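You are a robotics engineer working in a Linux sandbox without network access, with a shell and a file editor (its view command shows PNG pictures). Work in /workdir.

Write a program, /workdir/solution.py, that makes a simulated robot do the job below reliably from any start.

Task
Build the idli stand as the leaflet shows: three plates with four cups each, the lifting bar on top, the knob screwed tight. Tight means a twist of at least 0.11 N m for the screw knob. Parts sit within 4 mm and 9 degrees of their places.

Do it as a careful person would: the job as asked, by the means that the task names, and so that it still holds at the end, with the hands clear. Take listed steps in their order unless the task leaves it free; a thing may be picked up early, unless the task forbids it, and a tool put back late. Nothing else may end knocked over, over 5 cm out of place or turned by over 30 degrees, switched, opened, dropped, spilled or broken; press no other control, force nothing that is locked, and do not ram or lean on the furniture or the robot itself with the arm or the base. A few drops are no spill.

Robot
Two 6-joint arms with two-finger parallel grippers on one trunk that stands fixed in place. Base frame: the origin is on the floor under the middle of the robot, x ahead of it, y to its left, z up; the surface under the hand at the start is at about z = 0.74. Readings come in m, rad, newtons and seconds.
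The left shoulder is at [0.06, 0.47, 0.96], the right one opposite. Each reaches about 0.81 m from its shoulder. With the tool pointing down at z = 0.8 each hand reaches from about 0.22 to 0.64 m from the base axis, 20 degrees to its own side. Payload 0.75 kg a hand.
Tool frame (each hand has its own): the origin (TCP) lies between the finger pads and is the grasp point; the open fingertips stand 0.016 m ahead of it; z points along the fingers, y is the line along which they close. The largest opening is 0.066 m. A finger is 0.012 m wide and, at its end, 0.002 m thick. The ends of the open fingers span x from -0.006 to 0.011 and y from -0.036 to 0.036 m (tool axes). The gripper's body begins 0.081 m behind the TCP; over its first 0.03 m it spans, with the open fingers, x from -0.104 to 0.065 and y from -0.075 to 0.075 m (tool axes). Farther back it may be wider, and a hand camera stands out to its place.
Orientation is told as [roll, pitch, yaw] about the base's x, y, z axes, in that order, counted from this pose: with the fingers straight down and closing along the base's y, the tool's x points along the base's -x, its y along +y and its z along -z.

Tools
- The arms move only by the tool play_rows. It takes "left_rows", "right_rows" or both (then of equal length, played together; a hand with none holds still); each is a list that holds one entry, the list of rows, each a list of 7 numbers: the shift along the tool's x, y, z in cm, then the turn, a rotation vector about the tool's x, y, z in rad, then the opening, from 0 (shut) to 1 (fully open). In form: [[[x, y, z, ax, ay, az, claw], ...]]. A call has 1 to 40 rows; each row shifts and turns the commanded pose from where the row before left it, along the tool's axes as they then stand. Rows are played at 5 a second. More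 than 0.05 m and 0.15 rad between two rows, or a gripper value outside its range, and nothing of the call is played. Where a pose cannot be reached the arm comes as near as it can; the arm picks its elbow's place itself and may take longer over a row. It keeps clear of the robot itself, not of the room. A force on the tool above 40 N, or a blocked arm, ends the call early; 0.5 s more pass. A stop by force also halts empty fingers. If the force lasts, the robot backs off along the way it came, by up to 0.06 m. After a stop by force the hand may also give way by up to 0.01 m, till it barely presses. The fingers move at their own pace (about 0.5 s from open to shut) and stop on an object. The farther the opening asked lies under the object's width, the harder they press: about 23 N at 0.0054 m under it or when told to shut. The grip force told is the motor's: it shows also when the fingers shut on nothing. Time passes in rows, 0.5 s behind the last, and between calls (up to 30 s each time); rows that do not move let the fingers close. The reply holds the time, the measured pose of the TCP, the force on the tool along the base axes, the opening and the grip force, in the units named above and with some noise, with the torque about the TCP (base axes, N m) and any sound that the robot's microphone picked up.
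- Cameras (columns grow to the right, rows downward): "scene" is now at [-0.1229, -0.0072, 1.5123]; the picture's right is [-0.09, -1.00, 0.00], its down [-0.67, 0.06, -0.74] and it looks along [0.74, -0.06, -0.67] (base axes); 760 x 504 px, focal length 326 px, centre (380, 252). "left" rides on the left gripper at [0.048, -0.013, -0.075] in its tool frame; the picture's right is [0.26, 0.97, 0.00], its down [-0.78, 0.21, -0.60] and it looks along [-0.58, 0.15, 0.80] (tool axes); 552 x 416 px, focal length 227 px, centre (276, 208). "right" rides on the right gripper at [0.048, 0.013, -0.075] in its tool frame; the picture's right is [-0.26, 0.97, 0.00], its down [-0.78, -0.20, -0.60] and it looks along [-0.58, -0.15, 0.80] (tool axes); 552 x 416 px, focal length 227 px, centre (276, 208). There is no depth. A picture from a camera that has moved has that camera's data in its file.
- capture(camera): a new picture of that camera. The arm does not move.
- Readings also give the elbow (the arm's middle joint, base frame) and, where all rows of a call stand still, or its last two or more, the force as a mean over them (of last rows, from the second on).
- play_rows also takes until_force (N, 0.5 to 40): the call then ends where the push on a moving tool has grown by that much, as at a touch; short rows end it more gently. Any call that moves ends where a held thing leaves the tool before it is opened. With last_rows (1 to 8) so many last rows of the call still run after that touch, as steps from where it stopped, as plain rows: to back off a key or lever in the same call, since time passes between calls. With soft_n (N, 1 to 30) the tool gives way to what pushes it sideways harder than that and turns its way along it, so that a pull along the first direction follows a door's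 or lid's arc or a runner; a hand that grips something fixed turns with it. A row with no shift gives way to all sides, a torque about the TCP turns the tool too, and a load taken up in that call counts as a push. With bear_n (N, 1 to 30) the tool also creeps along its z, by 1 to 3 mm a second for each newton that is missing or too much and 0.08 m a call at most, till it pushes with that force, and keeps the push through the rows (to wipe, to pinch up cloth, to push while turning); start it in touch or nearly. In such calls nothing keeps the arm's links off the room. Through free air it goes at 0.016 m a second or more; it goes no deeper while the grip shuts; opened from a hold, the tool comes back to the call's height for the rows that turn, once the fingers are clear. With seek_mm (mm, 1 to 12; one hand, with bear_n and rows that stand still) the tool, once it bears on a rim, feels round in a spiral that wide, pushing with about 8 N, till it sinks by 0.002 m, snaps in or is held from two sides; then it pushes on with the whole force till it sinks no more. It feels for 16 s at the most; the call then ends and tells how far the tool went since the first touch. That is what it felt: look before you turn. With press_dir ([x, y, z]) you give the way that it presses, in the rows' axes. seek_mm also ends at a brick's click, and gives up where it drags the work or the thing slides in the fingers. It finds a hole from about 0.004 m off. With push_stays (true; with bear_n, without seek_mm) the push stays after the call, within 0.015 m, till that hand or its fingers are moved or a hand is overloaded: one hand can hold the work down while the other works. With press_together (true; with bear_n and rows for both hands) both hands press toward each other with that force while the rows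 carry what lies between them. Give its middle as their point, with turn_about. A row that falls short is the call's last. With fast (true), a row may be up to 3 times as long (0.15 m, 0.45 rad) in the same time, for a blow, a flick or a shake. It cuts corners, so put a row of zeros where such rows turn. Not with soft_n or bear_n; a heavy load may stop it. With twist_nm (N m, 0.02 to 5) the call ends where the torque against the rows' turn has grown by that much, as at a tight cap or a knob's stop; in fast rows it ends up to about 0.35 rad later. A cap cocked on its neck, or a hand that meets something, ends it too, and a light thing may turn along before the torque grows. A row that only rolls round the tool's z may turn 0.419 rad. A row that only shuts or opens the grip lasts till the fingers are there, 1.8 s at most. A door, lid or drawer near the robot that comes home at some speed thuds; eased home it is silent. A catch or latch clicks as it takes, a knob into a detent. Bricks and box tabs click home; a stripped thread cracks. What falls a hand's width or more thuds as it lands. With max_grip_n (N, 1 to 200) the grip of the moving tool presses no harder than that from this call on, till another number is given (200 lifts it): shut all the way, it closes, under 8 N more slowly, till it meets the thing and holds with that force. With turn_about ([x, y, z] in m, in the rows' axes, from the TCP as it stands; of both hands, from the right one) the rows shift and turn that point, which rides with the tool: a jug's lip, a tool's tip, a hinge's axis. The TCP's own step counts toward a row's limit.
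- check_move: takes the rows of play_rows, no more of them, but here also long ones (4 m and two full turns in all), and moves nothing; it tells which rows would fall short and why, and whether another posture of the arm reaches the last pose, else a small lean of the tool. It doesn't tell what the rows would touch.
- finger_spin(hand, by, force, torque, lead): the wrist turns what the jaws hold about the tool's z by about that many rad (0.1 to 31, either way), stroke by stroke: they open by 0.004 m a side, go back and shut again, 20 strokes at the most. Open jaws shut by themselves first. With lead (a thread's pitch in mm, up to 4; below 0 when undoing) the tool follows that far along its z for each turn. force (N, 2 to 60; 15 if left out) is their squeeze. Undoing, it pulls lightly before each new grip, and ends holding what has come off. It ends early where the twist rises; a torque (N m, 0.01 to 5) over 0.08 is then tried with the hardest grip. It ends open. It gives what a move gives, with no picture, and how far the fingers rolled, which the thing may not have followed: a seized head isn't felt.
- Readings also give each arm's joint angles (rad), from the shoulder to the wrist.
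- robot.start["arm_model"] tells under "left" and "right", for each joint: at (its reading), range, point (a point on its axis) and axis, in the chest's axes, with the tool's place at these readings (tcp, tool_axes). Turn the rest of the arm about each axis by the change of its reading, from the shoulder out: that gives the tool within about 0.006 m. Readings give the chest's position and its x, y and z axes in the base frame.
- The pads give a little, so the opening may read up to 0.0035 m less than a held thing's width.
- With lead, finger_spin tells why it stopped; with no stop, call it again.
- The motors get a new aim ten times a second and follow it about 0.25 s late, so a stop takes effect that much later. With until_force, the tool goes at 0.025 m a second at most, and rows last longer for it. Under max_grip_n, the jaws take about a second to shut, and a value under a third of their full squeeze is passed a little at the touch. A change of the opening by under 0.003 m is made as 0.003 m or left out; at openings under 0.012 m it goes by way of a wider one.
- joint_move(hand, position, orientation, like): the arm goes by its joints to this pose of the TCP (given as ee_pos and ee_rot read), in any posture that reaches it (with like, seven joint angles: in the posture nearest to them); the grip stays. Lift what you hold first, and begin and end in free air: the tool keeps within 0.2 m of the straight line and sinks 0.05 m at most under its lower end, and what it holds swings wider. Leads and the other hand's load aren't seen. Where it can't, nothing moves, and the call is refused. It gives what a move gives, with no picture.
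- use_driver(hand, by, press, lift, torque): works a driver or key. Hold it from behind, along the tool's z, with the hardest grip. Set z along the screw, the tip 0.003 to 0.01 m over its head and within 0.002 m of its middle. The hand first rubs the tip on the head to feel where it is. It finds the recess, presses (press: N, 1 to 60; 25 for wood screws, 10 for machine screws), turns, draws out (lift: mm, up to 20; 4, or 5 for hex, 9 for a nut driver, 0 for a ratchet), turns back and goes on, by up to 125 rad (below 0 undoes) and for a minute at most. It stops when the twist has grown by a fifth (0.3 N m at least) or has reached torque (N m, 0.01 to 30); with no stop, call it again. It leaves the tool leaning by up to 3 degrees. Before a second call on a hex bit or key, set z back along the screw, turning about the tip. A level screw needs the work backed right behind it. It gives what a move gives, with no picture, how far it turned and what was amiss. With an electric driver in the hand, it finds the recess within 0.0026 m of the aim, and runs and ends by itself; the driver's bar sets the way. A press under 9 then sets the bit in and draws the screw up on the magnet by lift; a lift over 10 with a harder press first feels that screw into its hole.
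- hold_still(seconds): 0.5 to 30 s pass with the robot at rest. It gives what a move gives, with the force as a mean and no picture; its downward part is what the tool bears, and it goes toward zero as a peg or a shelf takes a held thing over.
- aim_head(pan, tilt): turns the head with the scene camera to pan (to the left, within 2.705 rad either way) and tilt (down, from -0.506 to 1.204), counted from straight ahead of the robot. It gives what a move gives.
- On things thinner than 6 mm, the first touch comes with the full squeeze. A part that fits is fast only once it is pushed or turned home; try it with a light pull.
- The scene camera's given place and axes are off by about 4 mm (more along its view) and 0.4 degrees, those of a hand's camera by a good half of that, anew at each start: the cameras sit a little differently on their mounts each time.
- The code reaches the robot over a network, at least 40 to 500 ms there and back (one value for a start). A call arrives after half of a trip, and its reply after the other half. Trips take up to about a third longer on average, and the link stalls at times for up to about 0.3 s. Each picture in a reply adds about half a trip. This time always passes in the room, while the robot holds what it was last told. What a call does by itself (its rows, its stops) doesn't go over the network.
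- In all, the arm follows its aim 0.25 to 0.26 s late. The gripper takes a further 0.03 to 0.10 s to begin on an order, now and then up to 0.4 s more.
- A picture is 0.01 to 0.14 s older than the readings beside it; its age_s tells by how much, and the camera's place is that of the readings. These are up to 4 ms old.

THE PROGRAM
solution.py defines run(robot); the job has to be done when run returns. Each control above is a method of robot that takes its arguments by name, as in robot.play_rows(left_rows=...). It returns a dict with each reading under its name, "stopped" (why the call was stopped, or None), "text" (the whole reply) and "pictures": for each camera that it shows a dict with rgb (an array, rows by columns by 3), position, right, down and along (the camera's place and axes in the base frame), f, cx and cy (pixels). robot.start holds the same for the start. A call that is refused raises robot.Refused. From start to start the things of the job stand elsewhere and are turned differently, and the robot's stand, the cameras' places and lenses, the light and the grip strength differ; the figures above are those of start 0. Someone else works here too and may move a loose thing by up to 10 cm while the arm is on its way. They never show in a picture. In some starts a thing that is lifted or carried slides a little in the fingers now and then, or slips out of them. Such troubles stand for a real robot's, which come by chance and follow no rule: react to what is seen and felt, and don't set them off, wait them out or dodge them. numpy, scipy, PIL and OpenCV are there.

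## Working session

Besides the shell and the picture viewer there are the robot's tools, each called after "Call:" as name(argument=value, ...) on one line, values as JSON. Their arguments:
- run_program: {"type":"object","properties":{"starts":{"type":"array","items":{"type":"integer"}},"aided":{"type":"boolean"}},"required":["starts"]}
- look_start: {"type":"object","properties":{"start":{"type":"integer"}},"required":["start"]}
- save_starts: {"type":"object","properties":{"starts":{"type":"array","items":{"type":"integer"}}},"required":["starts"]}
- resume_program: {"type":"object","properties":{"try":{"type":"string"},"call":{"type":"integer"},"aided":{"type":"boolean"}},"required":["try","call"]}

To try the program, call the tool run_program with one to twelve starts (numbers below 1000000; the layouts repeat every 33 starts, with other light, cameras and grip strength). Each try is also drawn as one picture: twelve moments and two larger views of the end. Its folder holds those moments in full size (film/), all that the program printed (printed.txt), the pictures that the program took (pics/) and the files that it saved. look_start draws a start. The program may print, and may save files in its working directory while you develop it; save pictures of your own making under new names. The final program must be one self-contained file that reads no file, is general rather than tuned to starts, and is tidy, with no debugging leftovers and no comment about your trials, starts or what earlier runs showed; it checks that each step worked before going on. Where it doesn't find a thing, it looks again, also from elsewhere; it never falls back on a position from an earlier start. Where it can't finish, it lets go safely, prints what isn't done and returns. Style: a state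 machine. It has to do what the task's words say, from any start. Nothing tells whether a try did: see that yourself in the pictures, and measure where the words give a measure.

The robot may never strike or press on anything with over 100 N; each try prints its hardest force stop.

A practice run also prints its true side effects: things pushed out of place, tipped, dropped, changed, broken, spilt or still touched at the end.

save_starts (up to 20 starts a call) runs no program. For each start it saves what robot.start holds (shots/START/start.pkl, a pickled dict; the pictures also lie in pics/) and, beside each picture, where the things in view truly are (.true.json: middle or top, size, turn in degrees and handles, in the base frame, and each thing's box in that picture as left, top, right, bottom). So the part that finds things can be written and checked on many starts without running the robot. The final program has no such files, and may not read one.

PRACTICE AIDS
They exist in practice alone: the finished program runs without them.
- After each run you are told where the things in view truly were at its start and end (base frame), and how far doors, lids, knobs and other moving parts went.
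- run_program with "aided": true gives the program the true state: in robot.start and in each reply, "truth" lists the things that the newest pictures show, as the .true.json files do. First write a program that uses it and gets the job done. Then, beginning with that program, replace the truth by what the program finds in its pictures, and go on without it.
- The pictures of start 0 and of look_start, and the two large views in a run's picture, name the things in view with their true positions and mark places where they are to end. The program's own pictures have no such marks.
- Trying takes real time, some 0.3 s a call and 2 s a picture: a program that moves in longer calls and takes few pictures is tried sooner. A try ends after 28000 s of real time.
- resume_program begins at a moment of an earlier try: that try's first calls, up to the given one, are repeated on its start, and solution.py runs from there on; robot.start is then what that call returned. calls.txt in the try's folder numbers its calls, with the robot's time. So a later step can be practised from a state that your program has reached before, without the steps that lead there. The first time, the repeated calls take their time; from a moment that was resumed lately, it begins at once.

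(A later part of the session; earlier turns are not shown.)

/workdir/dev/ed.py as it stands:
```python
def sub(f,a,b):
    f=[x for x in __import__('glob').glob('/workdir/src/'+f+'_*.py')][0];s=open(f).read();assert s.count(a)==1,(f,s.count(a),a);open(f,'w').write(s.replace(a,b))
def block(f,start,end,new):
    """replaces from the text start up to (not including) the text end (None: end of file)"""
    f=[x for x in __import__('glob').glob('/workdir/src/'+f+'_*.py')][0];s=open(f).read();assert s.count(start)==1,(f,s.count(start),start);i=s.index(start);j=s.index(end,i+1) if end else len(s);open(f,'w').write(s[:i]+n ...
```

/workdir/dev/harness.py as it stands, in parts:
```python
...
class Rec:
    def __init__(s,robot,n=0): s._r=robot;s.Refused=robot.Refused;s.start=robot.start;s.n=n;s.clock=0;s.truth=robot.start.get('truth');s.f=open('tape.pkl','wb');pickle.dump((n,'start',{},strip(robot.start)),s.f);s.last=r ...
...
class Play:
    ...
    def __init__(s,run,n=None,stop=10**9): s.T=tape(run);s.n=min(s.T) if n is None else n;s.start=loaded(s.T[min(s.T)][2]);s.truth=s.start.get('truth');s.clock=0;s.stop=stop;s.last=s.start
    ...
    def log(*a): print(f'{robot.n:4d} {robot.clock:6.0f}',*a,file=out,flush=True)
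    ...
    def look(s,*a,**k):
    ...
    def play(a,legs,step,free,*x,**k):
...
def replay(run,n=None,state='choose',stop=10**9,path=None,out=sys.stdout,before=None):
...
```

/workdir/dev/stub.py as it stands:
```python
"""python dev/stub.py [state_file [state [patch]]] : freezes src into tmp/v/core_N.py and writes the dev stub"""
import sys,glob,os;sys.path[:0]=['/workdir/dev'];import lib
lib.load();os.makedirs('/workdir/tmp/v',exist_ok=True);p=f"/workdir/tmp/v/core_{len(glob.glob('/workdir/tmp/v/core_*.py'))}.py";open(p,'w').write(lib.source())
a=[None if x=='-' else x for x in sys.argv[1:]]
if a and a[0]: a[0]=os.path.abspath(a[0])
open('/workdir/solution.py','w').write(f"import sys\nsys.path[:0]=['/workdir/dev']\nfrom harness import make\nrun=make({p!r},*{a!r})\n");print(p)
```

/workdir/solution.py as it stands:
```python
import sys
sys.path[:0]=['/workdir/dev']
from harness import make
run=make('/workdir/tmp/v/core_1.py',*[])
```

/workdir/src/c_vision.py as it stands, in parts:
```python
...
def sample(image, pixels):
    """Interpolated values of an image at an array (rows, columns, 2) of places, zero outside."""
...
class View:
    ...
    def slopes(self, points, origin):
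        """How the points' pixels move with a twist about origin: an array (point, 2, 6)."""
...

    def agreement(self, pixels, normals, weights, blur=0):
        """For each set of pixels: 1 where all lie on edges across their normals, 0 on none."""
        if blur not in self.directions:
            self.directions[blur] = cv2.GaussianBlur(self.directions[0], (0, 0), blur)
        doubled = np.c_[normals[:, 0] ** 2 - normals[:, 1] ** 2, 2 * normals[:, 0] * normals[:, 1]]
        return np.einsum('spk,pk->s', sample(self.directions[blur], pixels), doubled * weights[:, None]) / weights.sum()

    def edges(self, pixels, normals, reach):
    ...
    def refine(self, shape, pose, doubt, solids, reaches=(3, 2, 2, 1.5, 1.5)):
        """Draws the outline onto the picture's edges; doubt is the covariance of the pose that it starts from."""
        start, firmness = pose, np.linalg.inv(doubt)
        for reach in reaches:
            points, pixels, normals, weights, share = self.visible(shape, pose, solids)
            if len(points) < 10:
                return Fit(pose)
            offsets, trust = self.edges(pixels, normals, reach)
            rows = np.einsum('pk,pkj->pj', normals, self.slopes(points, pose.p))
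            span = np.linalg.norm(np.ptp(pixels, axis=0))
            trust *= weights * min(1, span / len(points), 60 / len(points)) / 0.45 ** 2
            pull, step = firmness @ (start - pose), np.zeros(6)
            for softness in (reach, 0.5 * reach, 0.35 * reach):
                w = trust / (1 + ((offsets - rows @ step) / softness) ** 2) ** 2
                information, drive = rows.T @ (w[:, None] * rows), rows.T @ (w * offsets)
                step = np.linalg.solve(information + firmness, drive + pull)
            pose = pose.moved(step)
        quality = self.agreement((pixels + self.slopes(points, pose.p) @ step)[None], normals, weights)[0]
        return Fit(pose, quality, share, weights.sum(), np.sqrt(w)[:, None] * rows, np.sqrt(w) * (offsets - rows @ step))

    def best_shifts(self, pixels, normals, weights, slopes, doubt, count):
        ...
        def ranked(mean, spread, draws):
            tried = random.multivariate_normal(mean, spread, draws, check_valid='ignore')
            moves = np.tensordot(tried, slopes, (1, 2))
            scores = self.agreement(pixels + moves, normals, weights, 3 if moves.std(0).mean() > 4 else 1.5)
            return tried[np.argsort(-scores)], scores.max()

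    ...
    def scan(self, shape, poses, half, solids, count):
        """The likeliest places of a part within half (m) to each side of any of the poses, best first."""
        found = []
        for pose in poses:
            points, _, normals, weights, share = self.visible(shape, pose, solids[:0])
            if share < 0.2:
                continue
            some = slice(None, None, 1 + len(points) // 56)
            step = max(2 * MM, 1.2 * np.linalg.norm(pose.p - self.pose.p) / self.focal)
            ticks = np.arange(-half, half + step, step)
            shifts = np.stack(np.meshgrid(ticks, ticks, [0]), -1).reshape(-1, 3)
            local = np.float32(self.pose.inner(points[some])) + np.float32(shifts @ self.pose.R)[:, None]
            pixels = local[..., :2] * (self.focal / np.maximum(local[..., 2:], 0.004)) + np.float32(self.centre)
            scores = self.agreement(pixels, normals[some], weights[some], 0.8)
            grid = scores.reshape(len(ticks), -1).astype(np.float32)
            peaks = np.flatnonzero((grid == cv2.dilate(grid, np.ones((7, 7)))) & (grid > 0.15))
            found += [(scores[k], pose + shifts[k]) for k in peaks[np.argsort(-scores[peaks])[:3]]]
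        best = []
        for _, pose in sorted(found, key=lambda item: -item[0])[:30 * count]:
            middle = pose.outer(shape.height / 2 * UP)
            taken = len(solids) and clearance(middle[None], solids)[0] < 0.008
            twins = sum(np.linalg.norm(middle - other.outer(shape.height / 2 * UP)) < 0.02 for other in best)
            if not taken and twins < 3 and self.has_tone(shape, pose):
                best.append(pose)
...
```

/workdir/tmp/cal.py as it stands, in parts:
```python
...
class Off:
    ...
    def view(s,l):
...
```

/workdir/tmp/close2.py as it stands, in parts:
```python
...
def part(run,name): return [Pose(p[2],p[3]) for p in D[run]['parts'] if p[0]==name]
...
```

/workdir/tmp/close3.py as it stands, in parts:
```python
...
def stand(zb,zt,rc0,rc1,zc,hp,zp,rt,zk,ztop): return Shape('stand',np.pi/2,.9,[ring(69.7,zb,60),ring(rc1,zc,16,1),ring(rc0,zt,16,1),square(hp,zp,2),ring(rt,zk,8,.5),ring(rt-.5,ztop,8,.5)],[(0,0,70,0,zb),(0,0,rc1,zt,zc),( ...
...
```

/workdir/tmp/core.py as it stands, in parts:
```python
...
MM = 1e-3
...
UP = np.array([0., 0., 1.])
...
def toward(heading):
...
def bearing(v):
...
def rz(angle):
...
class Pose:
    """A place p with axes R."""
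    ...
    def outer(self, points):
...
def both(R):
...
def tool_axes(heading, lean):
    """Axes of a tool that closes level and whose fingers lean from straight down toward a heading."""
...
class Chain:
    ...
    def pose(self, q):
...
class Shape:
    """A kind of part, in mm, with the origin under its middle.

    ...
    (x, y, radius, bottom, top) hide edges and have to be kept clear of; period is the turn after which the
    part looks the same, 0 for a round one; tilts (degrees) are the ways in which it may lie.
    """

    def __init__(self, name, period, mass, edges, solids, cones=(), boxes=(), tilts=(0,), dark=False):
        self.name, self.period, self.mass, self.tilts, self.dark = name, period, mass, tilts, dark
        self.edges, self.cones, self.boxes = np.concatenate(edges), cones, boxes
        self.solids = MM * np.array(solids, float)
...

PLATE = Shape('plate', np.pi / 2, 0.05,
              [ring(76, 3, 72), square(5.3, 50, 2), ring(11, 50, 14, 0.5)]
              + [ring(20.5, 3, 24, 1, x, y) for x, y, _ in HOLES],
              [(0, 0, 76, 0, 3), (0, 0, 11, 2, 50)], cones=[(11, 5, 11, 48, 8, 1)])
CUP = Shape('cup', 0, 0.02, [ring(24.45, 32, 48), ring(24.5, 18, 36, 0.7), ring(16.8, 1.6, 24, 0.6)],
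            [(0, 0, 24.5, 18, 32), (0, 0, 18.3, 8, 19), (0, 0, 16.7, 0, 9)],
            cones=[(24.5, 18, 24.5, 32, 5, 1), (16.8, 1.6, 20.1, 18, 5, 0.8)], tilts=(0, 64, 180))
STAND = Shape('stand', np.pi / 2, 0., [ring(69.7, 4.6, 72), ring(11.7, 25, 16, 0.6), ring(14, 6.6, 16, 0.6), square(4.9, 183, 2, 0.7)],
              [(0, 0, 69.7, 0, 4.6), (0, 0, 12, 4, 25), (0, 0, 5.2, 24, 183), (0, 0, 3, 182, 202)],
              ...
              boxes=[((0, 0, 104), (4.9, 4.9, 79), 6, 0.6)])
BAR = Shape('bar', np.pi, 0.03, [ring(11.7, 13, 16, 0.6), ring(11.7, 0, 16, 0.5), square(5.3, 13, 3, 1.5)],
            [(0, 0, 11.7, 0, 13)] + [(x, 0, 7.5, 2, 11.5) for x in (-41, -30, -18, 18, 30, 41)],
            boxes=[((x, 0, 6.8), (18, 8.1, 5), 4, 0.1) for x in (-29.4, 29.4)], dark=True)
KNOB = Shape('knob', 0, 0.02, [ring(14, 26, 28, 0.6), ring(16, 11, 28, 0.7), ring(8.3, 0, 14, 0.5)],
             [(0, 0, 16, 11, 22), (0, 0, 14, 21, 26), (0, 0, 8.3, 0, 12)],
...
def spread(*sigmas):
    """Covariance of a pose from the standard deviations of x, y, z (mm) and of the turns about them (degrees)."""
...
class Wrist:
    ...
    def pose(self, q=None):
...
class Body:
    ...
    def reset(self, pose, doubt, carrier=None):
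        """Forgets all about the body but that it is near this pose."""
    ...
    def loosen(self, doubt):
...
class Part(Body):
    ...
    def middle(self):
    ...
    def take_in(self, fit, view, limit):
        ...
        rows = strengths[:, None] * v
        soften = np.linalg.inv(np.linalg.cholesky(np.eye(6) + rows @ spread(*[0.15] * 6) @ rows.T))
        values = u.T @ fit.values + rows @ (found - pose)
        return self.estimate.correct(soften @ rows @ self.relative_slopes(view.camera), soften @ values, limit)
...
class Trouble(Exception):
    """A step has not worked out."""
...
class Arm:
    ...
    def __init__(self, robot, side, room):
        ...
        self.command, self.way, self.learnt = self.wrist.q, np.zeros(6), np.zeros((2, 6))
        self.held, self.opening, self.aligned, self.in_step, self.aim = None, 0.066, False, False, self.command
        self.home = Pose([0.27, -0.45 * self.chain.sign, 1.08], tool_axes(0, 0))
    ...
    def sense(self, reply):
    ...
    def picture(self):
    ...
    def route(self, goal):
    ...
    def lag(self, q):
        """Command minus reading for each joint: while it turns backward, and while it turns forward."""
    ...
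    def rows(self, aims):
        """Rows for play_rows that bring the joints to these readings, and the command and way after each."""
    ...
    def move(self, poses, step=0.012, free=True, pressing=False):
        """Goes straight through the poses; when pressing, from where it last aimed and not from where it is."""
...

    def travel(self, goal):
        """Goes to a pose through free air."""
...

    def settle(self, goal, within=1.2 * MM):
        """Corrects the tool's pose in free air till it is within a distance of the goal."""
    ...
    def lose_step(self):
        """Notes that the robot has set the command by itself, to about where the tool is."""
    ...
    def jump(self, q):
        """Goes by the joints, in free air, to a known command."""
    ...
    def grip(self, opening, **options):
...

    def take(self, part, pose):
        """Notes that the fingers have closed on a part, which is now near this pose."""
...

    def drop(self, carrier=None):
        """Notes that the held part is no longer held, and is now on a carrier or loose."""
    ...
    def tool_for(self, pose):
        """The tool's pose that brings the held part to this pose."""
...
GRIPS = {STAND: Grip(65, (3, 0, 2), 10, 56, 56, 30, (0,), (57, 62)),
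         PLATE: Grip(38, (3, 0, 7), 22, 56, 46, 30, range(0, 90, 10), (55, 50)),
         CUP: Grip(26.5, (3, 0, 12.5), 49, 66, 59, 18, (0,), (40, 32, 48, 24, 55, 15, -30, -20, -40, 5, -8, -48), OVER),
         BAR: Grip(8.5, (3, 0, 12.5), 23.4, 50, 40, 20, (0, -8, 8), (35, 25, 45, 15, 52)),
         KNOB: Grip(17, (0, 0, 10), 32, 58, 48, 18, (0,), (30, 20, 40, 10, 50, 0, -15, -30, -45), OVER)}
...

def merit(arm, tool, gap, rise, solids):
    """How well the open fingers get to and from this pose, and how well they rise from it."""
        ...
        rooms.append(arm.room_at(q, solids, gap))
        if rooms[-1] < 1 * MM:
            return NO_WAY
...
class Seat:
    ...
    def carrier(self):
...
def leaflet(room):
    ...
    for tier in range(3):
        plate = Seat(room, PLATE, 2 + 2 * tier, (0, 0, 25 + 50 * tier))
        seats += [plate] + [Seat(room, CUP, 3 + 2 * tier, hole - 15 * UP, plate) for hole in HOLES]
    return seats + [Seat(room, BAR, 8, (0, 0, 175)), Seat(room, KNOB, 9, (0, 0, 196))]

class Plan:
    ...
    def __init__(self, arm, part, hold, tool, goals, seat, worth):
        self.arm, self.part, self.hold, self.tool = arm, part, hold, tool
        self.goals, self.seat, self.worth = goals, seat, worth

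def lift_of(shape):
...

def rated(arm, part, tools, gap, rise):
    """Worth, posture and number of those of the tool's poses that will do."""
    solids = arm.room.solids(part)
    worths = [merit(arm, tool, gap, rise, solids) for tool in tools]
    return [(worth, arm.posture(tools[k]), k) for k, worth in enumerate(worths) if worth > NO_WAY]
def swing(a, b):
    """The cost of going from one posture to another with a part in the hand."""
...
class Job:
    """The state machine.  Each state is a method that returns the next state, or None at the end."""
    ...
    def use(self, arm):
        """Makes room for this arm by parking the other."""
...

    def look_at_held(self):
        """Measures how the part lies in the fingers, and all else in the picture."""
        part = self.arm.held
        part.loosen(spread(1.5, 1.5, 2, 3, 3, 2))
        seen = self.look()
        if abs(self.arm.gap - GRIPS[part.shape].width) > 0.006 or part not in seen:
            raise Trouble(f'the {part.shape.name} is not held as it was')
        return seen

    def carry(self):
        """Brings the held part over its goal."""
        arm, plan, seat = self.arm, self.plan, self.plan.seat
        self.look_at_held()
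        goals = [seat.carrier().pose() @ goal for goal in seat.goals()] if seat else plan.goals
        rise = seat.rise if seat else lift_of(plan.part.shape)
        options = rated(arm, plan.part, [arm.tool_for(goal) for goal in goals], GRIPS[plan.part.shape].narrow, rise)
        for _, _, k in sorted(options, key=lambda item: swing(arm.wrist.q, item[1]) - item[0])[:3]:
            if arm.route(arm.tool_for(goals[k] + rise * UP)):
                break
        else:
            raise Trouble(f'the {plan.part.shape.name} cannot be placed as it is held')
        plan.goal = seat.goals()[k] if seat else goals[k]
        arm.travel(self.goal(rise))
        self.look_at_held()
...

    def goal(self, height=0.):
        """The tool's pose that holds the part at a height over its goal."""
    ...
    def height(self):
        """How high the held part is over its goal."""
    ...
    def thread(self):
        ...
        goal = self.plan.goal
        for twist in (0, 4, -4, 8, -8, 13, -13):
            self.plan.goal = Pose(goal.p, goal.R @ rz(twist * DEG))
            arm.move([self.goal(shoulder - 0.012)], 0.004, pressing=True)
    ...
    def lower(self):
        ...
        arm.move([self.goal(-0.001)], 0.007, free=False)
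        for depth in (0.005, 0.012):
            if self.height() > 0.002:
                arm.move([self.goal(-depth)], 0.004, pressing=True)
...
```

```bash
cd /workdir && python tmp/det.py 2>&1 | cut -c1-260
```

```text
006_start0 7.4s [ 0.324  0.082  0.648  0.406  0.326 -0.391  0.636 -0.15 ] stand 1 e7.1 q0.64 plate 3 e2.7 q0.79 [cup d11 tilt72/0 q0.80] [cup d7 tilt66/0 q0.74] [cup d6 tilt64/0 q0.71] [cup d15 tilt1/0 q0.63] [cup d14 tilt64/0 q0.61] [cup d314 tilt68/0 q0.61] 
006_start1 7.8s [ 0.284  0.13   0.614  0.46   0.286 -0.346  0.604 -0.102] stand 1 e8.5 q0.65 plate 3 e10.7 q0.74 [cup d117 tilt61/0 q0.60] [cup d252 tilt65/0 q0.59] [cup d8 tilt68/0 q0.58] cup 12 e7.4 q0.58 [0.51, 0.76]
006_start2 7.4s [ 0.272  0.082  0.598  0.408  0.278 -0.394  0.592 -0.15 ] stand 1 e8.1 q0.58 plate 3 e6.1 q0.81 [cup d13 tilt11/0 q0.66] [cup d5 tilt70/0 q0.68] [cup d11 tilt58/0 q0.69] [cup d16 tilt67/0 q0.68] [cup d13 tilt10/18 q0.62] cup 12 e10.3 q0.62 [0.5
006_start3 9.0s [ 0.272  0.134  0.6    0.46   0.278 -0.346  0.594 -0.1  ] stand 1 e5.2 q0.66 plate 3 e6.0 q0.74 [cup d16 tilt76/0 q0.70] [cup d18 tilt75/0 q0.71] [cup d301 tilt62/0 q0.62] cup 12 e5.0 q0.59 [0.57, 0.71]
006_start4 8.0s [ 0.268  0.128  0.59   0.45   0.268 -0.352  0.586 -0.104] stand 1 e6.2 q0.64 plate 3 e6.3 q0.78 [cup d15 tilt76/0 q0.77] [cup d17 tilt74/0 q0.76] [cup d7 tilt62/0 q0.78] [cup d208 tilt63/0 q0.61] cup 12 e7.0 q0.60 [0.54, 0.73]
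006_start5 7.2s [ 0.316  0.08   0.646  0.41   0.32  -0.398  0.64  -0.152] stand 1 e11.9 q0.63 plate 3 e10.6 q0.79 [cup d14 tilt4/0 q0.68] [cup d13 tilt1/0 q0.68] [cup d17 tilt11/0 q0.67] [cup d14 tilt1/0 q0.62] [cup d104 tilt7/0 q0.60] [cup d14 tilt2/0 q0.59] 
006_start6 6.8s [ 0.368  0.062  0.694  0.392  0.372 -0.414  0.686 -0.168] [stand d16 tilt0/0 q0.65] stand 1 e16.1 q0.65 [plate d15 tilt1/0 q0.84] [plate d14 tilt1/0 q0.83] [plate d16 tilt7/6 q0.73] plate 3 e15.4 q0.73 [cup d15 tilt1/0 q0.74] [cup d14 tilt2/0 q
006_start7 7.3s [ 0.27   0.026  0.597  0.356  0.27  -0.468  0.582 -0.22 ] stand 1 e9.8 q0.62 plate 3 e7.2 q0.76 [cup d10 tilt66/0 q0.81] [cup d11 tilt76/0 q0.75] [cup d12 tilt69/0 q0.77] [cup d13 tilt11/0 q0.68] [cup d11 tilt64/0 q0.71] [cup d226 tilt6/0 q0.63
006_start8 7.8s [ 0.268  0.12   0.608  0.458  0.284 -0.346  0.598 -0.102] stand 1 e3.0 q0.59 plate 3 e4.9 q0.83 [cup d199 tilt68/0 q0.63] cup 12 e4.3 q0.63 [0.55, 0.66]
006_start9 7.0s [ 0.338  0.074  0.67   0.402  0.332 -0.394  0.648 -0.15 ] stand 1 e4.2 q0.61 plate 3 e5.3 q0.70 cup 12 e4.7 q0.54 [0.5, 0.79]
006_start10 7.2s [ 0.324  0.074  0.648  0.396  0.33  -0.394  0.642 -0.154] stand 1 e2.5 q0.60 [plate d14 tilt1/0 q0.74] plate 3 e11.9 q0.74 [cup d7 tilt60/0 q0.69] [cup d13 tilt62/0 q0.58] cup 12 e2.7 q0.57 [0.5, 0.79]
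006_start11 8.6s [ 0.272  0.124  0.6    0.45   0.276 -0.354  0.594 -0.108] stand 1 e4.0 q0.67 plate 3 e3.7 q0.83 [cup d9 tilt59/0 q0.84] [cup d10 tilt56/0 q0.76] [cup d15 tilt58/0 q0.72] [cup d298 tilt63/0 q0.60] cup 11 e4.6 q0.60 [0.61, 0.82]
008_start12 7.7s [ 0.268  0.134  0.592  0.46   0.274 -0.34   0.586 -0.098] stand 1 e10.2 q0.61 plate 3 e9.9 q0.84 [cup d11 tilt75/0 q0.77] [cup d12 tilt74/0 q0.76] [cup d12 tilt79/0 q0.75] [cup d6 tilt64/0 q0.71] [cup d331 tilt4/0 q0.60] [cup d14 tilt2/0 q0.59
008_start23 6.8s [ 0.38   0.078  0.71   0.404  0.378 -0.4    0.702 -0.15 ] stand 1 e4.0 q0.65 plate 3 e4.1 q0.82 [cup d12 tilt61/0 q0.74] cup 12 e5.9 q0.54 [0.53, 0.7]
```

```bash
cd /workdir && cat > tmp/e.py <<'EOF'
import sys;sys.path[:0]=['/workdir/dev']
from ed import *
# --- vision: quality that needs agreement in all directions
sub('c',"""    def agreement(self, pixels, normals, weights, blur=0):
        \"\"\"For each set of pixels: 1 where all lie on edges across their normals, 0 on none.\"\"\"
""","""    def agreement(self, pixels, normals, blur=0):
        \"\"\"For each pixel of each set: 1 where it lies on an edge across its normal, 0 where on none.\"\"\"
""")
sub('c',"""        return np.einsum('spk,pk->s', sample(self.directions[blur], pixels), doubled * weights[:, None]) / weights.sum()
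""","""        return np.einsum('spk,pk->sp', sample(self.directions[blur], pixels), doubled)

    def quality(self, pixels, normals, weights):
        \"\"\"The mean agreement of an outline, counting most the direction in which it agrees least.\"\"\"
        agreement, ways = self.agreement(pixels[None], normals)[0], np.arange(8) * np.pi / 8
        shares = ((normals @ [np.cos(ways), np.sin(ways)]) ** 2 + 0.03) * weights[:, None]
        return (agreement @ shares / shares.sum(0)).min()
""")
sub('c',"quality = self.agreement((pixels + self.slopes(points, pose.p) @ step)[None], normals, weights)[0]","quality = self.quality(pixels + self.slopes(points, pose.p) @ step, normals, weights)")
sub('c',"scores = self.agreement(pixels + moves, normals, weights, 3 if moves.std(0).mean() > 4 else 1.5)","scores = self.agreement(pixels + moves, normals, 3 if moves.std(0).mean() > 4 else 1.5) @ weights")
sub('c',"scores = self.agreement(pixels, normals[some], weights[some], 0.8)","scores = self.agreement(pixels, normals[some], 0.8) @ weights[some] / weights[some].sum()")
# --- model noise
sub('b',"    part looks the same, 0 for a round one; tilts (degrees) are the ways in which it may lie.\n","    part looks the same, 0 for a round one; tilts (degrees) are the ways in which it may lie; slop is how far\n    a fit may be off for want of a better model (mm, tilt and turn in degrees).\n")
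sub('b',"""    def __init__(self, name, period, mass, edges, solids, cones=(), boxes=(), tilts=(0,), dark=False):
        self.name, self.period, self.mass, self.tilts, self.dark = name, period, mass, tilts, dark
""","""    def __init__(self, name, period, mass, slop, edges, solids, cones=(), boxes=(), tilts=(0,), dark=False):
        self.name, self.period, self.mass, self.slop, self.tilts, self.dark = name, period, mass, slop, tilts, dark
""")
sub('b',"np.pi / 2, 0.05,","np.pi / 2, 0.05, (0.25, 0.3, 0.2),")
sub('b',"Shape('cup', 0, 0.02, [","Shape('cup', 0, 0.02, (0.3, 1, 1),\n            [")
sub('b',"Shape('stand', np.pi / 2, 0., [","Shape('stand', np.pi / 2, 0., (0.25, 0.2, 3),\n              [")
sub('b',"Shape('bar', np.pi, 0.03, [","Shape('bar', np.pi, 0.02, (0.4, 1.5, 0.5),\n            [")
sub('b',"Shape('knob', 0, 0.02, [","Shape('knob', 0, 0.01, (0.4, 2, 1),\n             [")
sub('d',"""        soften = np.linalg.inv(np.linalg.cholesky(np.eye(6) + rows @ spread(*[0.15] * 6) @ rows.T))
""","""        (shift, tilt, spin), ray = self.shape.slop, self.middle() - view.pose.p
        depth = np.r_[ray * np.linalg.norm(ray) * 0.25 / (view.focal * self.shape.radius), 0, 0, 0]
        slop = spread(shift, shift, shift, tilt, tilt, spin) + np.outer(depth, depth)
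        soften = np.linalg.inv(np.linalg.cholesky(np.eye(6) + rows @ slop @ rows.T))
""")
# --- arm
block('f',"    def travel(self, goal):","    def settle(",'''    def travel(self, *goals):
        """Goes through free air to the first of the poses to which there is a way, and tells its number."""
        if not self.in_step:
            self.jump(self.wrist.q + self.lag(self.wrist.q).mean(0))
        for number, goal in enumerate(goals):
            legs = self.route(goal)
            if legs:
                self.play(legs, 0.022 if self.held else 0.035, True)
                return number
        raise Trouble(f'the {self.side} arm finds no free way')

''')
block('f',"    def take(self, part, pose):","    def drop(",'''    def play_in_fingers(self, amount):
        """Covariance of a held part's pose; the pads leave it free to slide along them and to swing."""
        axes = both(self.pose().R)
        return amount ** 2 * axes @ spread(1.5, 0.4, 1.5, 1, 3, 1) @ axes.T

    def take(self, part, pose):
        """Notes that the fingers have closed on a part, which is now near this pose."""
        self.held, self.wrist.load, self.width = part, part.shape.mass, self.gap
        part.reset(pose, self.play_in_fingers(1.2), self.wrist)

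    def holds(self):
        return self.held is not None and self.gap > 0.6 * self.width

''')
sub('f',"self.held, self.opening, self.aligned, self.in_step, self.aim = None, 0.066, False, False, self.command","self.held, self.width, self.opening = None, 0., 0.066\n        self.aligned, self.in_step, self.aim = False, False, self.command")
# --- plan
sub('g',"def merit(arm, tool, gap, rise, solids):","def merit(arm, tool, gap, rise, solids, least):")
sub('g',"        if rooms[-1] < 1 * MM:","        if rooms[-1] < least:")
sub('g',"def rated(arm, part, tools, gap, rise):","def rated(arm, part, tools, gap, rise, least=1 * MM):")
sub('g',"merit(arm, tool, gap, rise, solids) for","merit(arm, tool, gap, rise, solids, least) for")
sub('g',"(0, 0, 25 + 50 * tier)","(0, 0, 26 + 50 * tier)");sub('g',"hole - 15 * UP","hole - 14 * UP");sub('g',"(0, 0, 175)","(0, 0, 176)")
sub('g',"self.goals, self.seat, self.worth = goals, seat, worth","self.goals, self.seat, self.worth, self.goal, self.tries = goals, seat, worth, None, 0")
# --- job
block('h',"    def look_at_held(self):","    def goal(self",'''    def look_at_held(self):
        """Measures how the part lies in the fingers, and all else in the picture."""
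        arm = self.arm
        for amount in (1, 4):
            arm.held.loosen(arm.play_in_fingers(amount))
            if arm.holds() and arm.held in self.look():
                return
        raise Trouble(f'the {arm.held.shape.name} is not held as it was')

    def carry(self):
        """Brings the held part over its goal."""
        arm, plan, seat = self.arm, self.plan, self.plan.seat
        self.look_at_held()
        goals = [seat.carrier().pose() @ goal for goal in seat.goals()] if seat else plan.goals
        rise = seat.rise if seat else lift_of(plan.part.shape)
        options = rated(arm, plan.part, [arm.tool_for(goal) for goal in goals], GRIPS[plan.part.shape].narrow, rise, -2 * MM)
        best = [k for _, _, k in sorted(options, key=lambda item: swing(arm.wrist.q, item[1]) - item[0])[:3]]
        chosen = best[arm.travel(*[arm.tool_for(goals[k] + rise * UP) for k in best])]
        plan.goal = seat.goals()[chosen] if seat else goals[chosen]
        self.look_at_held()
        return self.set_down if not seat else self.thread if seat.shape in (PLATE, BAR) else self.lower

''')
sub('h',"""        for twist in (0, 4, -4, 8, -8, 13, -13):
""","""        for twist in (0, 3, -3, -6, 6, 9, 12, -9, -12, -15, 15, 18):
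""")
sub('h',"""        for depth in (0.005, 0.012):
            if self.height() > 0.002:""","""        for depth in (0.005, 0.01):
            if self.height() > 0.003:""")
EOF
python tmp/e.py; cat > tmp/p1.py <<'EOF'
# exploration: no cups, twist play of plate 1, knob
old=C.leaflet
C.leaflet=lambda room:[s for s in old(room) if s.shape is not C.CUP]
def yaws(): return [(t['name'][5:],t['yaw'],t['centre']) for t in robot.truth if t['name'] in('idli stand','idli plate') and abs(t['centre'][1])<.12 or 'bar' in t['name'] or 'knob' in t['name']]
low=C.Job.lower
def lower(s):
    a=s.arm;seat=s.plan.seat
    if seat is s.seats[0]:
        g=s.plan.goal;a.move([s.goal(.012)],.007,free=False)
        for tw in(0,4,8,12,16,12,8,4,0,-4,-8,-12,-16,-12,-8,-4,0):
            s.plan.goal=C.Pose(g.p,g.R@C.rz(tw*C.DEG));a.move([s.goal(.012)],.004,pressing=True);C.log('TW',tw,'held %.1f'%(a.held.pose().yaw/C.DEG),yaws(),robot.last['left_wrist_torque'])
    return low(s)
lower.__name__='lower';C.Job.lower=lower
def tighten(s):
    arm,knob=s.use(s.right),s.room.knob;C.log('knob',knob.pose().p-s.stand.pose().p,knob.pose().tilt/C.DEG)
    h=C.bearing(knob.pose().p-arm.chain.shoulder);R=C.tool_axes(h,0);arm.opening=.056
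    tool=lambda:C.Pose(knob.pose().outer(.017*C.UP)+.010*C.UP,R)
    arm.travel(tool()+(.02*C.UP-.04*C.toward(h)));s.look();C.log('knob',knob.pose().p-s.stand.pose().p,knob.pose().tilt/C.DEG)
    arm.move([tool()+.003*C.UP],.006);arm.settle(tool(),.0008);s.look();arm.settle(tool(),.0008)
    for k in range(5):
        r=arm.sense(robot.finger_spin(hand='right',by=15,force=12,torque=.16,lead=1));C.log({k:v for k,v in r.items() if k not in('pictures','truth','text') and 'left' not in k and 'chest' not in k})
        arm.lose_step();knob.loosen(C.spread(1,1,2,2,2,2));s.look();C.log('knob',knob.pose().p-s.stand.pose().p,knob.pose().tilt/C.DEG,'tool',arm.pose().p-s.stand.pose().p)
        if r['stopped']: break
    arm.grip(.056);arm.move([arm.pose()+(.02*C.UP-.05*C.toward(h))]);s.look()
    return s.finish
C.Job.tighten=tighten
EOF
python dev/stub.py - choose /workdir/tmp/p1.py; cat solution.py; python - <<'EOF'
import sys;sys.path[:0]=['/workdir/dev']
import harness as H
C,job=H.replay('013_start3',stop=26)
EOF
```

```text
/workdir/tmp/v/core_2.py
import sys
sys.path[:0]=['/workdir/dev']
from harness import make
run=make('/workdir/tmp/v/core_2.py',*[None, 'choose', '/workdir/tmp/p1.py'])
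   3      6 begin -> survey cpu 0.0 
   6     16       move l 0.035 miss [-0.5 -0.8 -0.1] [-0.   0.2 -0.1] F [0.4 0.4 2.3]
   7     16    look l P1:84/4.9 P2:87 P3:85/1.3 K5:63/4.5
   8     20       move l 0.035 miss [ 1.1  0.3 -1. ] [ 0.2 -0.4 -0.1] F [-5.   1.7  0. ]
   9     20    look l P2:84/5.5 c17?:13/17.5
  10     27       move l 0.035 miss [-0.6 -1.8  1. ] [ 0.6 -0.   0. ] F [ 4.9 -1.7 -0.3]
  11     27    look l P3:84/5.9
  12     30       move l 0.035 miss [-0.5 -2.4  1.7] [0.1 0.  0.4] F [ 5.1 -1.8 -1.4]
  13     30    look l P1:89/1.8 P2:82/1.5 P3:74 B4:71/3.2
  14     34       move l 0.035 miss [-0.1 -3.3  1.5] [ 0.2 -0.1  0.6] F [-3.2  3.5 -1.3]
  15     34    look l P1:93/1.3 P2:84 s0?:49 b4?:28 k5?:49/1.7
  16     38       move l 0.035 miss [-1.4 -2.   1.9] [0.1 0.1 0.2] F [ 1.4 -0.6 -2.7]
  17     41       move r 0.035 miss [1.  1.6 1.1] [0.1 0.1 0. ] F [-4.1 -2.3  0. ]
  18     41    look r C9:91/3.4 C14:92/7.3 C11:83/4.1 C10:81/3.6 C8:85/5.0 C15:73/3.1 C12:66/5.5 C16:66/2.6 C13:60/3.1
  19     46       move r 0.035 miss [ 1.2 -2.5 -0.7] [-0.1 -0.1  0.2] F [ 3.7  1.7 -1. ]
  20     46    look r C7:87/2.2 C6:82/2.4 C9:81/3.1 C14:70/1.6 C11:79/1.4 C10:69/2.1 C15:66/1.3
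  21     51       move r 0.035 miss [ 1.3 -0.5  0.7] [ 0.7 -0.5 -0. ] F [-2.8 -3.9 -1.1]
  22     51    look r S0:70/2.5 C14:88/2.4 C11:81/4.0 C8:82/2.6 C12:73
  23     55       move r 0.035 miss [ 0.1 -3.  -2.2] [ 0.1 -0.4  0.3] F [-4.3 -2.5  0.5]
  24     55    look r C12:98/2.2 C13:60/3.8 C16:68/1.3
  25     60       move r 0.035 miss [ 0.6 -1.9 -0.9] [-0.2 -0.4  0. ] F [ 5.7  0.7 -1.3]
  26     60    look r C15:82/1.4 C16:81/2.0 C8:74 C14:73/5.2 C12:65
  26     60 survey -> choose cpu 52.1 
  26     60 choose -> search cpu 0.0 
end 27 wanted play_rows
```

Call:
run_program(starts=[9,4], aided=true)

```text
start 9: the program ran to its end; ended at 699 s after 239 calls; force stops 0; side effects: none; picture: runs/014_start9/film.png
truly, at the start (base frame, m): idli stand middle [0.521, -0.046, 0.841], turned 86.0 degrees; idli plate middle [0.637, 0.381, 0.774], turned 160.0 degrees; idli cup middle [0.447, -0.321, 0.765], turned -39.0 degrees; idli cup middle [0.302, -0.193, 0.761], turned -99.0 degrees; idli cup middle [0.367, -0.362, 0.765], turned -90.0 degrees; idli cup middle [0.449, -0.216, 0.765], turned 132.0 degrees; idli plate middle [0.581, 0.147, 0.774], turned -79.0 degrees; idli cup middle [0.339, -0.446, 0.756], turned -44.0 degrees; idli cup middle [0.523, -0.446, 0.756], turned -180.0 degrees; idli cup middle [0.555, -0.195, 0.765], turned 175.0 degrees; idli cup middle [0.534, -0.287, 0.765], turned -105.0 degrees; idli plate middle [0.409, 0.319, 0.774], turned -68.0 degrees; idli cup middle [0.303, -0.29, 0.761], turned -14.0 degrees; idli cup middle [0.635, -0.199, 0.765], turned -11.0 degrees; idli cup middle [0.607, -0.28, 0.765], turned -90.0 degrees; idli cup middle [0.671, -0.445, 0.756], turned 100.0 degrees
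truly, at the end (base frame, m): idli stand middle [0.39, -0.059, 0.841], turned 46.0 degrees; idli plate middle [0.391, -0.059, 0.891], turned 136.0 degrees; idli cup middle [0.447, -0.321, 0.765], turned -39.0 degrees; idli cup middle [0.302, -0.193, 0.761], turned -99.0 degrees; idli cup middle [0.367, -0.362, 0.765], turned -90.0 degrees; idli cup middle [0.449, -0.216, 0.765], turned 132.0 degrees; idli plate middle [0.39, -0.059, 0.791], turned -128.0 degrees; idli cup middle [0.339, -0.446, 0.756], turned -44.0 degrees; idli cup middle [0.523, -0.446, 0.756], turned -180.0 degrees; idli cup middle [0.555, -0.195, 0.765], turned 175.0 degrees; idli cup middle [0.534, -0.287, 0.765], turned -105.0 degrees; idli plate middle [0.391, -0.06, 0.841], turned -134.0 degrees; idli cup middle [0.303, -0.29, 0.761], turned -14.0 degrees; idli cup middle [0.635, -0.199, 0.765], turned -11.0 degrees; idli cup middle [0.607, -0.28, 0.765], turned -90.0 degrees; idli cup middle [0.671, -0.445, 0.756], turned 100.0 degrees
seated 5 tight False troubles 0

start 4: the program ran to its end; ended at 278 s after 83 calls; force stops 0; side effects: none; picture: runs/014_start4/film.png
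truly, at the start (base frame, m): idli stand middle [0.417, 0.012, 0.841], turned 171.0 degrees; idli plate middle [0.567, 0.402, 0.774], turned 99.0 degrees; idli cup middle [0.308, -0.151, 0.765], turned -89.0 degrees; idli cup middle [0.28, -0.236, 0.765], turned -163.0 degrees; idli cup middle [0.484, -0.23, 0.765], turned -176.0 degrees; idli cup middle [0.388, -0.15, 0.765], turned -89.0 degrees; idli plate middle [0.523, 0.204, 0.774], turned -79.0 degrees; idli cup middle [0.376, -0.313, 0.765], turned 168.0 degrees; idli cup middle [0.469, -0.404, 0.756], turned 79.0 degrees; idli cup middle [0.468, -0.149, 0.765], turned -89.0 degrees; idli cup middle [0.352, -0.407, 0.756], turned -14.0 degrees; idli plate middle [0.351, 0.376, 0.774], turned -68.0 degrees; idli cup middle [0.47, -0.313, 0.765], turned -89.0 degrees; idli cup middle [0.586, -0.144, 0.765], turned 170.0 degrees; idli cup middle [0.615, -0.221, 0.756], turned 102.0 degrees; idli cup middle [0.706, -0.299, 0.756], turned -169.0 degrees
truly, at the end (base frame, m): idli stand middle [0.417, 0.012, 0.841], turned 171.0 degrees; idli plate middle [0.567, 0.402, 0.774], turned 99.0 degrees; idli cup middle [0.308, -0.151, 0.765], turned -89.0 degrees; idli cup middle [0.28, -0.236, 0.765], turned -163.0 degrees; idli cup middle [0.484, -0.23, 0.765], turned -176.0 degrees; idli cup middle [0.388, -0.15, 0.765], turned -89.0 degrees; idli plate middle [0.523, 0.204, 0.774], turned -79.0 degrees; idli cup middle [0.376, -0.313, 0.765], turned 168.0 degrees; idli cup middle [0.469, -0.404, 0.756], turned 79.0 degrees; idli cup middle [0.468, -0.149, 0.765], turned -89.0 degrees; idli cup middle [0.352, -0.407, 0.756], turned -14.0 degrees; idli plate middle [0.351, 0.376, 0.774], turned -68.0 degrees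; idli cup middle [0.47, -0.313, 0.765], turned -89.0 degrees; idli cup middle [0.586, -0.144, 0.765], turned 170.0 degrees; idli cup middle [0.615, -0.221, 0.756], turned 102.0 degrees; idli cup middle [0.706, -0.299, 0.756], turned -169.0 degrees
search: not found: bar
seated 0 tight False troubles 1
```

```bash
cd /workdir && grep -v "      move" runs/014_start9/log.txt | cut -c1-420 | sed -n '14,200p' | grep -v "^ *[0-9]* *[0-9]* choose -> search" | cut -c1-700; grep -v "      move" runs/014_start4/log.txt | cut -c1-200 | head -16
```

```text
  28    100    look r S0:67/2.8 C13:78 C9:73/4.8 C10:69 c8?:44/1.2
  28    100 search -> choose cpu 0.4 
  31    108    look l P3:84/1.2 c15?:37/15.8 c14?:46/8.0
  31    108 search -> choose cpu 3.2 
  33    115    look l P2:95 S0:59 c16?:29/4.1
  33    115 search -> choose cpu 1.8 
  35    119    look l P2:92 P3:86 C14:52/12.8
  35    119 search -> choose cpu 0.2 
  37    121    look l P1:98 P2:81 P3:81 c14?:40/1.7 k5?:49
  37    121 search -> choose cpu 5.4 
  39    129    look l P2:81 B4:63 P3:90 c14?:14/1.4
  39    129 search -> choose cpu 0.2 
  41    132    look l P3:84 P2:83
  41    132 search -> choose cpu 2.3 
  43    137    look l P2:93 s0?:47 P3:88 C14:62/3.6
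  43    137 search -> choose cpu 2.5 
  45    142    look l P2:93 S0:63 c15?:30/6.1 c14?:49/6.6
  45    142 search -> choose cpu 0.3 
  48    148 search -> choose cpu 4.9 
  50    156    look l P3:86 P2:97 c15?:50/29.1 c16?:13/24.0
  50    156 search -> choose cpu 2.9 
  53    166    look r S0:66/2.0 C9:91/1.5 C13:75 C11:88/3.4 C10:67 C7:71 C8:61 C17:75 c6?:49
  53    166 search -> choose cpu 2.6 
  55    171    look r S0:70/1.5 C15:77 C9:86/2.3 C11:82/3.3 C13:78 C10:62/1.7 C7:55 c8?:49 C17:63 C6:53
  55    171 search -> choose cpu 2.1 
  57    176    look r C10:93/2.3 C7:89/1.5 C6:73 C17:82/2.1 C12:73
  57    176 search -> choose cpu 2.5 
  59    180    look r C8:91/1.8 C7:86 C16:77 C17:89 C6:59 C12:69
  59    180 search -> choose cpu 0.5 
  59    180 choose -> fetch cpu 0.6 S0 at [ 0.521 -0.042  0.74 ] tilt 0 right lean 57 worth 3.4 seat None
  61    189    look r S0:83/3.7 P2:93/2.2 C6:57 C8:50 C16:59
  63    195 fetch -> slide cpu 0.6 gap 9.7 F [-3.1 -4.4  1.1]
  68    205    look r S0:71/6.2 C13:66/2.0 c7?:44 C15:50 c6?:38 c10?:32/2.1
  71    222    look r S0:70/5.7 B4:57/2.1
  73    230    look r S0:74/3.4 B4:62 c10?:49/1.2 C6:60 C8:50/1.7
  76    240    look l S0:75/4.0 P2:81 b4?:48 c14?:19/2.8 C6:61
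  78    249    look l S0:67/2.6 c13?:41/3.9 C6:52/2.2
  78    249 slide -> choose cpu 5.4 gap 66.1 F [-0.4  0.4  0.4] stand [ 0.386 -0.051  0.74 ] -38.7
  80    253    look l P1:99 P2:83 S0:75 P3:81 c14?:32/1.4 k5?:49
  80    253 search -> choose cpu 5.4 
  82    261    look l P2:79 S0:64 B4:63 P3:90 c14?:27
  82    261 search -> choose cpu 0.2 
  85    268    look r S0:74/1.6 C10:93/2.9 C8:78/1.3 C6:69 C17:82
  85    268 search -> choose cpu 2.5 
  87    273    look r S0:56 C7:91 C10:93/1.6 C8:78 C6:71 C17:73 C12:55/2.6
  87    273 search -> choose cpu 0.6 
  87    273 choose -> fetch cpu 0.1 P2 at [0.58  0.151 0.749] tilt 0 left lean 55 worth 3.5 seat 0
  90    282    look l P2:89 P3:59 c14?:33/1.4
  93    290 fetch -> carry cpu 0.5 gap 20.9 F [ 4.9 -5.4 -3.6]
  94    290    look l P2:75 p3?:37/2.2
  96    298    look l P2:59
  96    298 carry -> thread cpu 0.7 gap 20.5 F [ 1.  -1.3  0.7]
 102    309 thread -> lower cpu 0.1 gap 20.5 F [-0.2 -0.6  0.4]
 104    315 TW 0 held -38.2 [('stand', 52.0, [0.386, -0.055, 0.841]), ('plate', -132.0, [0.386, -0.055, 0.8])] [0.05, -0.04, 0.18]
 105    317 TW 4 held -34.6 [('stand', 52.0, [0.386, -0.055, 0.841]), ('plate', -128.0, [0.386, -0.055, 0.798])] [-0.07, 0.0, -0.11]
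 106    319 TW 8 held -30.5 [('stand', 52.0, [0.386, -0.055, 0.841]), ('plate', -124.0, [0.386, -0.055, 0.797])] [-0.03, 0.0, -0.14]
 107    321 TW 12 held -26.7 [('stand', 52.0, [0.386, -0.055, 0.841]), ('plate', -121.0, [0.386, -0.055, 0.798])] [-0.14, -0.09, -0.2]
 108    323 TW 16 held -22.9 [('stand', 52.0, [0.386, -0.055, 0.841]), ('plate', -120.0, [0.386, -0.055, 0.798])] [-0.06, -0.01, -0.37]
 109    325 TW 12 held -26.2 [('stand', 52.0, [0.386, -0.055, 0.841]), ('plate', -124.0, [0.386, -0.055, 0.798])] [0.13, 0.12, 0.13]
 110    327 TW 8 held -29.8 [('stand', 52.0, [0.386, -0.055, 0.841]), ('plate', -127.0, [0.386, -0.056, 0.8])] [0.03, 0.03, 0.07]
 111    329 TW 4 held -34.1 [('stand', 52.0, [0.386, -0.055, 0.841]), ('plate', -132.0, [0.386, -0.055, 0.8])] [0.08, -0.01, 0.08]
 112    331 TW 0 held -38.1 [('stand', 52.0, [0.386, -0.055, 0.841]), ('plate', -135.0, [0.386, -0.055, 0.8])] [0.25, -0.09, 0.26]
 113    333 TW -4 held -41.6 [('stand', 52.0, [0.386, -0.055, 0.841]), ('plate', -135.0, [0.386, -0.055, 0.8])] [0.14, -0.02, 0.42]
 114    335 TW -8 held -45.4 [('stand', 52.0, [0.386, -0.055, 0.841]), ('plate', -136.0, [0.386, -0.055, 0.8])] [0.01, 0.09, 0.33]
 115    337 TW -12 held -49.2 [('stand', 51.0, [0.387, -0.055, 0.841]), ('plate', -137.0, [0.387, -0.055, 0.8])] [0.05, -0.12, 0.33]
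 116    339 TW -16 held -53.4 [('stand', 49.0, [0.386, -0.055, 0.841]), ('plate', -138.0, [0.386, -0.055, 0.8])] [0.0, -0.11, 0.28]
 117    341 TW -12 held -50.1 [('stand', 49.0, [0.385, -0.054, 0.841]), ('plate', -135.0, [0.385, -0.054, 0.798])] [-0.05, 0.0, -0.16]
 118    343 TW -8 held -46.5 [('stand', 49.0, [0.385, -0.054, 0.841]), ('plate', -131.0, [0.385, -0.054, 0.798])] [-0.07, 0.06, -0.15]
 119    345 TW -4 held -42.5 [('stand', 49.0, [0.385, -0.054, 0.841]), ('plate', -127.0, [0.385, -0.054, 0.798])] [-0.07, 0.11, -0.06]
 120    347 TW 0 held -38.4 [('stand', 49.0, [0.385, -0.054, 0.841]), ('plate', -123.0, [0.385, -0.054, 0.798])] [-0.09, 0.04, -0.15]
 123    353 lower -> verify cpu 0.0 
 124    353    look l S0:54/3.6 P2:79/4.2 B4:60/1.5 C7:57/1.3 c6?:40 c10?:40/1.3 c14?:-1 c8?:27
 124    353 verify -> choose cpu 4.0 miss 2.3mm 4.5deg
 127    367    look r C8:91/1.7 C16:86 C12:67
 127    367 search -> choose cpu 2.6 
 129    372    look r C8:96/1.4 C6:85 C16:87 C10:71/11.5 C12:66
 129    372 search -> choose cpu 0.5 
 129    372 choose -> fetch cpu 0.4 P1 at [0.408 0.323 0.749] tilt 0 left lean 55 worth 3.4 seat 1
 132    383    look l P1:92 P3:62
 135    391 fetch -> carry cpu 0.3 gap 21.2 F [ 1.8 -1.3 -4.7]
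 136    391    look l P1:75 P3:58
 138    399    look l P1:69
 138    399 carry -> thread cpu 0.7 gap 21.2 F [ 0.2 -0.2  0.3]
 144    410 thread -> lower cpu 0.1 gap 21.2 F [-0.5 -0.6  0.5]
 147    418 lower -> verify cpu 0.0 
 148    418    look l P1:76/4.6 B4:62 C6:64 C8:64 c14?:-3
 148    418 verify -> choose cpu 0.5 miss 2.6mm 0.3deg
 148    418 choose -> fetch cpu 0.1 P3 at [0.636 0.385 0.749] tilt 0 left lean 55 worth 3.6 seat 2
 151    430    look l P3:76 B4:51 c14?:-1 k5?:44
 157    444 fetch -> carry cpu 2.2 gap 20.9 F [ 1.9 -0.7 -4.7]
 158    444    look l P3:78 b4?:50
 161    454    look l P3:75
 161    454 carry -> thread cpu 0.8 gap 20.9 F [-0.5  1.5 -0.8]
 168    467 thread -> lower cpu 0.1 gap 20.9 F [ 1.1 -1.4  0.4]
 171    474 lower -> verify cpu 0.0 
 172    474    look l P3:74/3.0 C6:60/1.6
 172    474 verify -> choose cpu 0.3 miss 1.4mm 0.5deg
 174    479    look l B4:74
 174    479 search -> choose cpu 2.1 
 177    486 search -> choose cpu 4.8 
 179    494    look r C14:92/2.6 C7:74 C8:76/1.6 C17:77/1.6 c16?:45 C10:55/8.4
 179    494 search -> choose cpu 1.9 
 181    500    look r c16?:47/14.0 C12:55
 181    500 search -> choose cpu 2.0 
 183    507    look r C15:79 C9:93/1.9 C13:79 C11:88/2.4 C14:73 C7:73 C8:59 C17:70 C6:52
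 183    507 search -> choose cpu 2.5 
 185    512    look r C14:91/2.6 C7:89/1.5 C8:89/1.7 C6:78 C17:83 C10:62/30.4 C12:73
 185    512 search -> choose cpu 2.6 
 187    517    look r C8:97 C16:88/7.4 C6:84 C12:81
 187    517 search -> choose cpu 0.4 
 187    517 choose -> fetch cpu 0.1 B4 at [0.449 0.152 0.749] tilt 0 left lean 25 worth 3.5 seat 3
 190    526    look l B4:70 P3:59 P1:62/1.3 P2:62 K5:63
 193    534 fetch -> carry cpu 0.4 gap 22.5 F [ 0.7 -0.4 -3.8]
 194    534    look l B4:74/2.6 P3:67/1.6 p1?:37 P2:80 K5:66
 196    543    look l P3:78 B4:67 C7:71 c15?:47
 196    543 carry -> thread cpu 0.8 gap 22.5 F [ 5.1 -8.9  1. ]
 203    556 thread -> lower cpu 0.1 gap 22.5 F [-3.9  4.8 10.3]
 206    561 lower -> verify cpu 0.0 
 207    561    look l P3:74 b4?:45/2.4 C13:73/1.5 C7:74 c15?:44/2.1
 209    564    look l P3:78 B4:54/1.9 C7:68/1.4
 209    564 verify -> choose cpu 0.8 miss 0.7mm 2.9deg
 209    564 choose -> fetch cpu 0.1 K5 at [0.37  0.183 0.749] tilt 0 left lean 30 worth 3.7 seat 4
 211    571    look l K5:70
 214    579 fetch -> carry cpu 0.2 gap 30.4 F [ 0.   0.3 -2.5]
 215    579    look l K5:86/2.0
 217    587    look l P3:83 B4:58/1.2 K5:72 C7:70/1.8 C6:72 C14:53 C9:53
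 217    587 carry -> lower cpu 0.9 gap 30.4 F [ 4.2 -9.   0.9]
 221    595 lower -> verify cpu 0.0 
 222    595    look l P3:78 B4:74 K5:59 C7:74/1.3
 222    595 verify -> choose cpu 0.3 miss 3.4mm 1.2deg
 222    595 choose -> tighten cpu 0.0 
 223    600 knob [0.001 0.    0.193] 1.1555237633713624
 225    604    look r P3:80 B4:54 K5:75 C7:86 C14:80 C6:77/1.2 C8:83/1.4
 225    604 knob [0.    0.    0.193] 0.5911655006640032
 231    614    look r P3:83 B4:71/1.5 K5:60/1.4 C7:87 C6:81 C8:74
 233    686 {'stopped': 'the grip shut on nothing', 'clock': 686.5, 'right_ee_pos': [0.3908, -0.0595, 0.9182], 'right_ee_rot': [0.009, -0.058, -0.843], 'right_ft_force': [1.3, 1.5, 1.5], 'right_mean force': [1.29, 1.91, 1.87], 'right_wrist_torque': [-0.11, 0.13, 0.0], 'right_finger_gap': 0.0223, 'right_grip_force': 10.0, 'right_joint angles': [0.915, 0.66, 0.0, 1.054, -0.058, 1.429, 1.765], 'right_elbow': [0.2011, -0
 234    686    look r P3:68 B4:79 c13?:42 C8:90
 234    686 knob [-0.     0.     0.193] 0.7180175667974545 tool [ 0.003 -0.002  0.179]
 237    692    look r p3?:9 b4?:4/2.9 k5?:1/2.0 c7?:8 C6:55 C14:60 C8:65 C9:59
 239    699 finish -> None cpu 0.1 
   3      5 begin -> survey cpu 0.0 
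   7     17    look l P2:77/1.3 P1:81/2.0 P3:69/2.8 K5:58/4.3
   9     23    look l P1:81/3.0
  11     32    look l P3:81/8.2
  13     38    look l P2:88/1.5 P1:81 P3:74 k5?:32/1.4
  15     44    look l P2:92/2.5 P1:74 k5?:45
  18     55    look r S0:74/6.5 C6:94/10.0 C13:90/3.6 C11:79/2.7 C10:82/4.0 C9:67/1.5 C12:79/5.4 C16:56/2.3
  20     63    look r C7:90/3.6 C6:81/5.6 C14:79/2.5 C8:74/1.8 C11:75/3.0 C13:76/1.7 C12:72/1.3
  22     71    look r S0:65/1.9 C7:92/1.7 C8:81/1.8 C11:83/1.9 C10:84/2.9 C13:74 C9:71 C16:77/1.8
  24     79    look r C16:76/1.2 C15:58
  26     88    look r C13:80/5.1 C10:73/1.5 C16:59 C15:53 C9:54 c11?:33/1.9
  26     88 survey -> choose cpu 51.0 
  26     88 choose -> search cpu 0.0 
  28     96    look r C6:81/1.2 C8:83 C11:85/1.6 C10:79/1.8 C13:79/1.2 C9:72/1.3 k5?:13/8.2 C16:64
  28     96 search -> choose cpu 1.8 
  28     96 choose -> search cpu 0.0 
```

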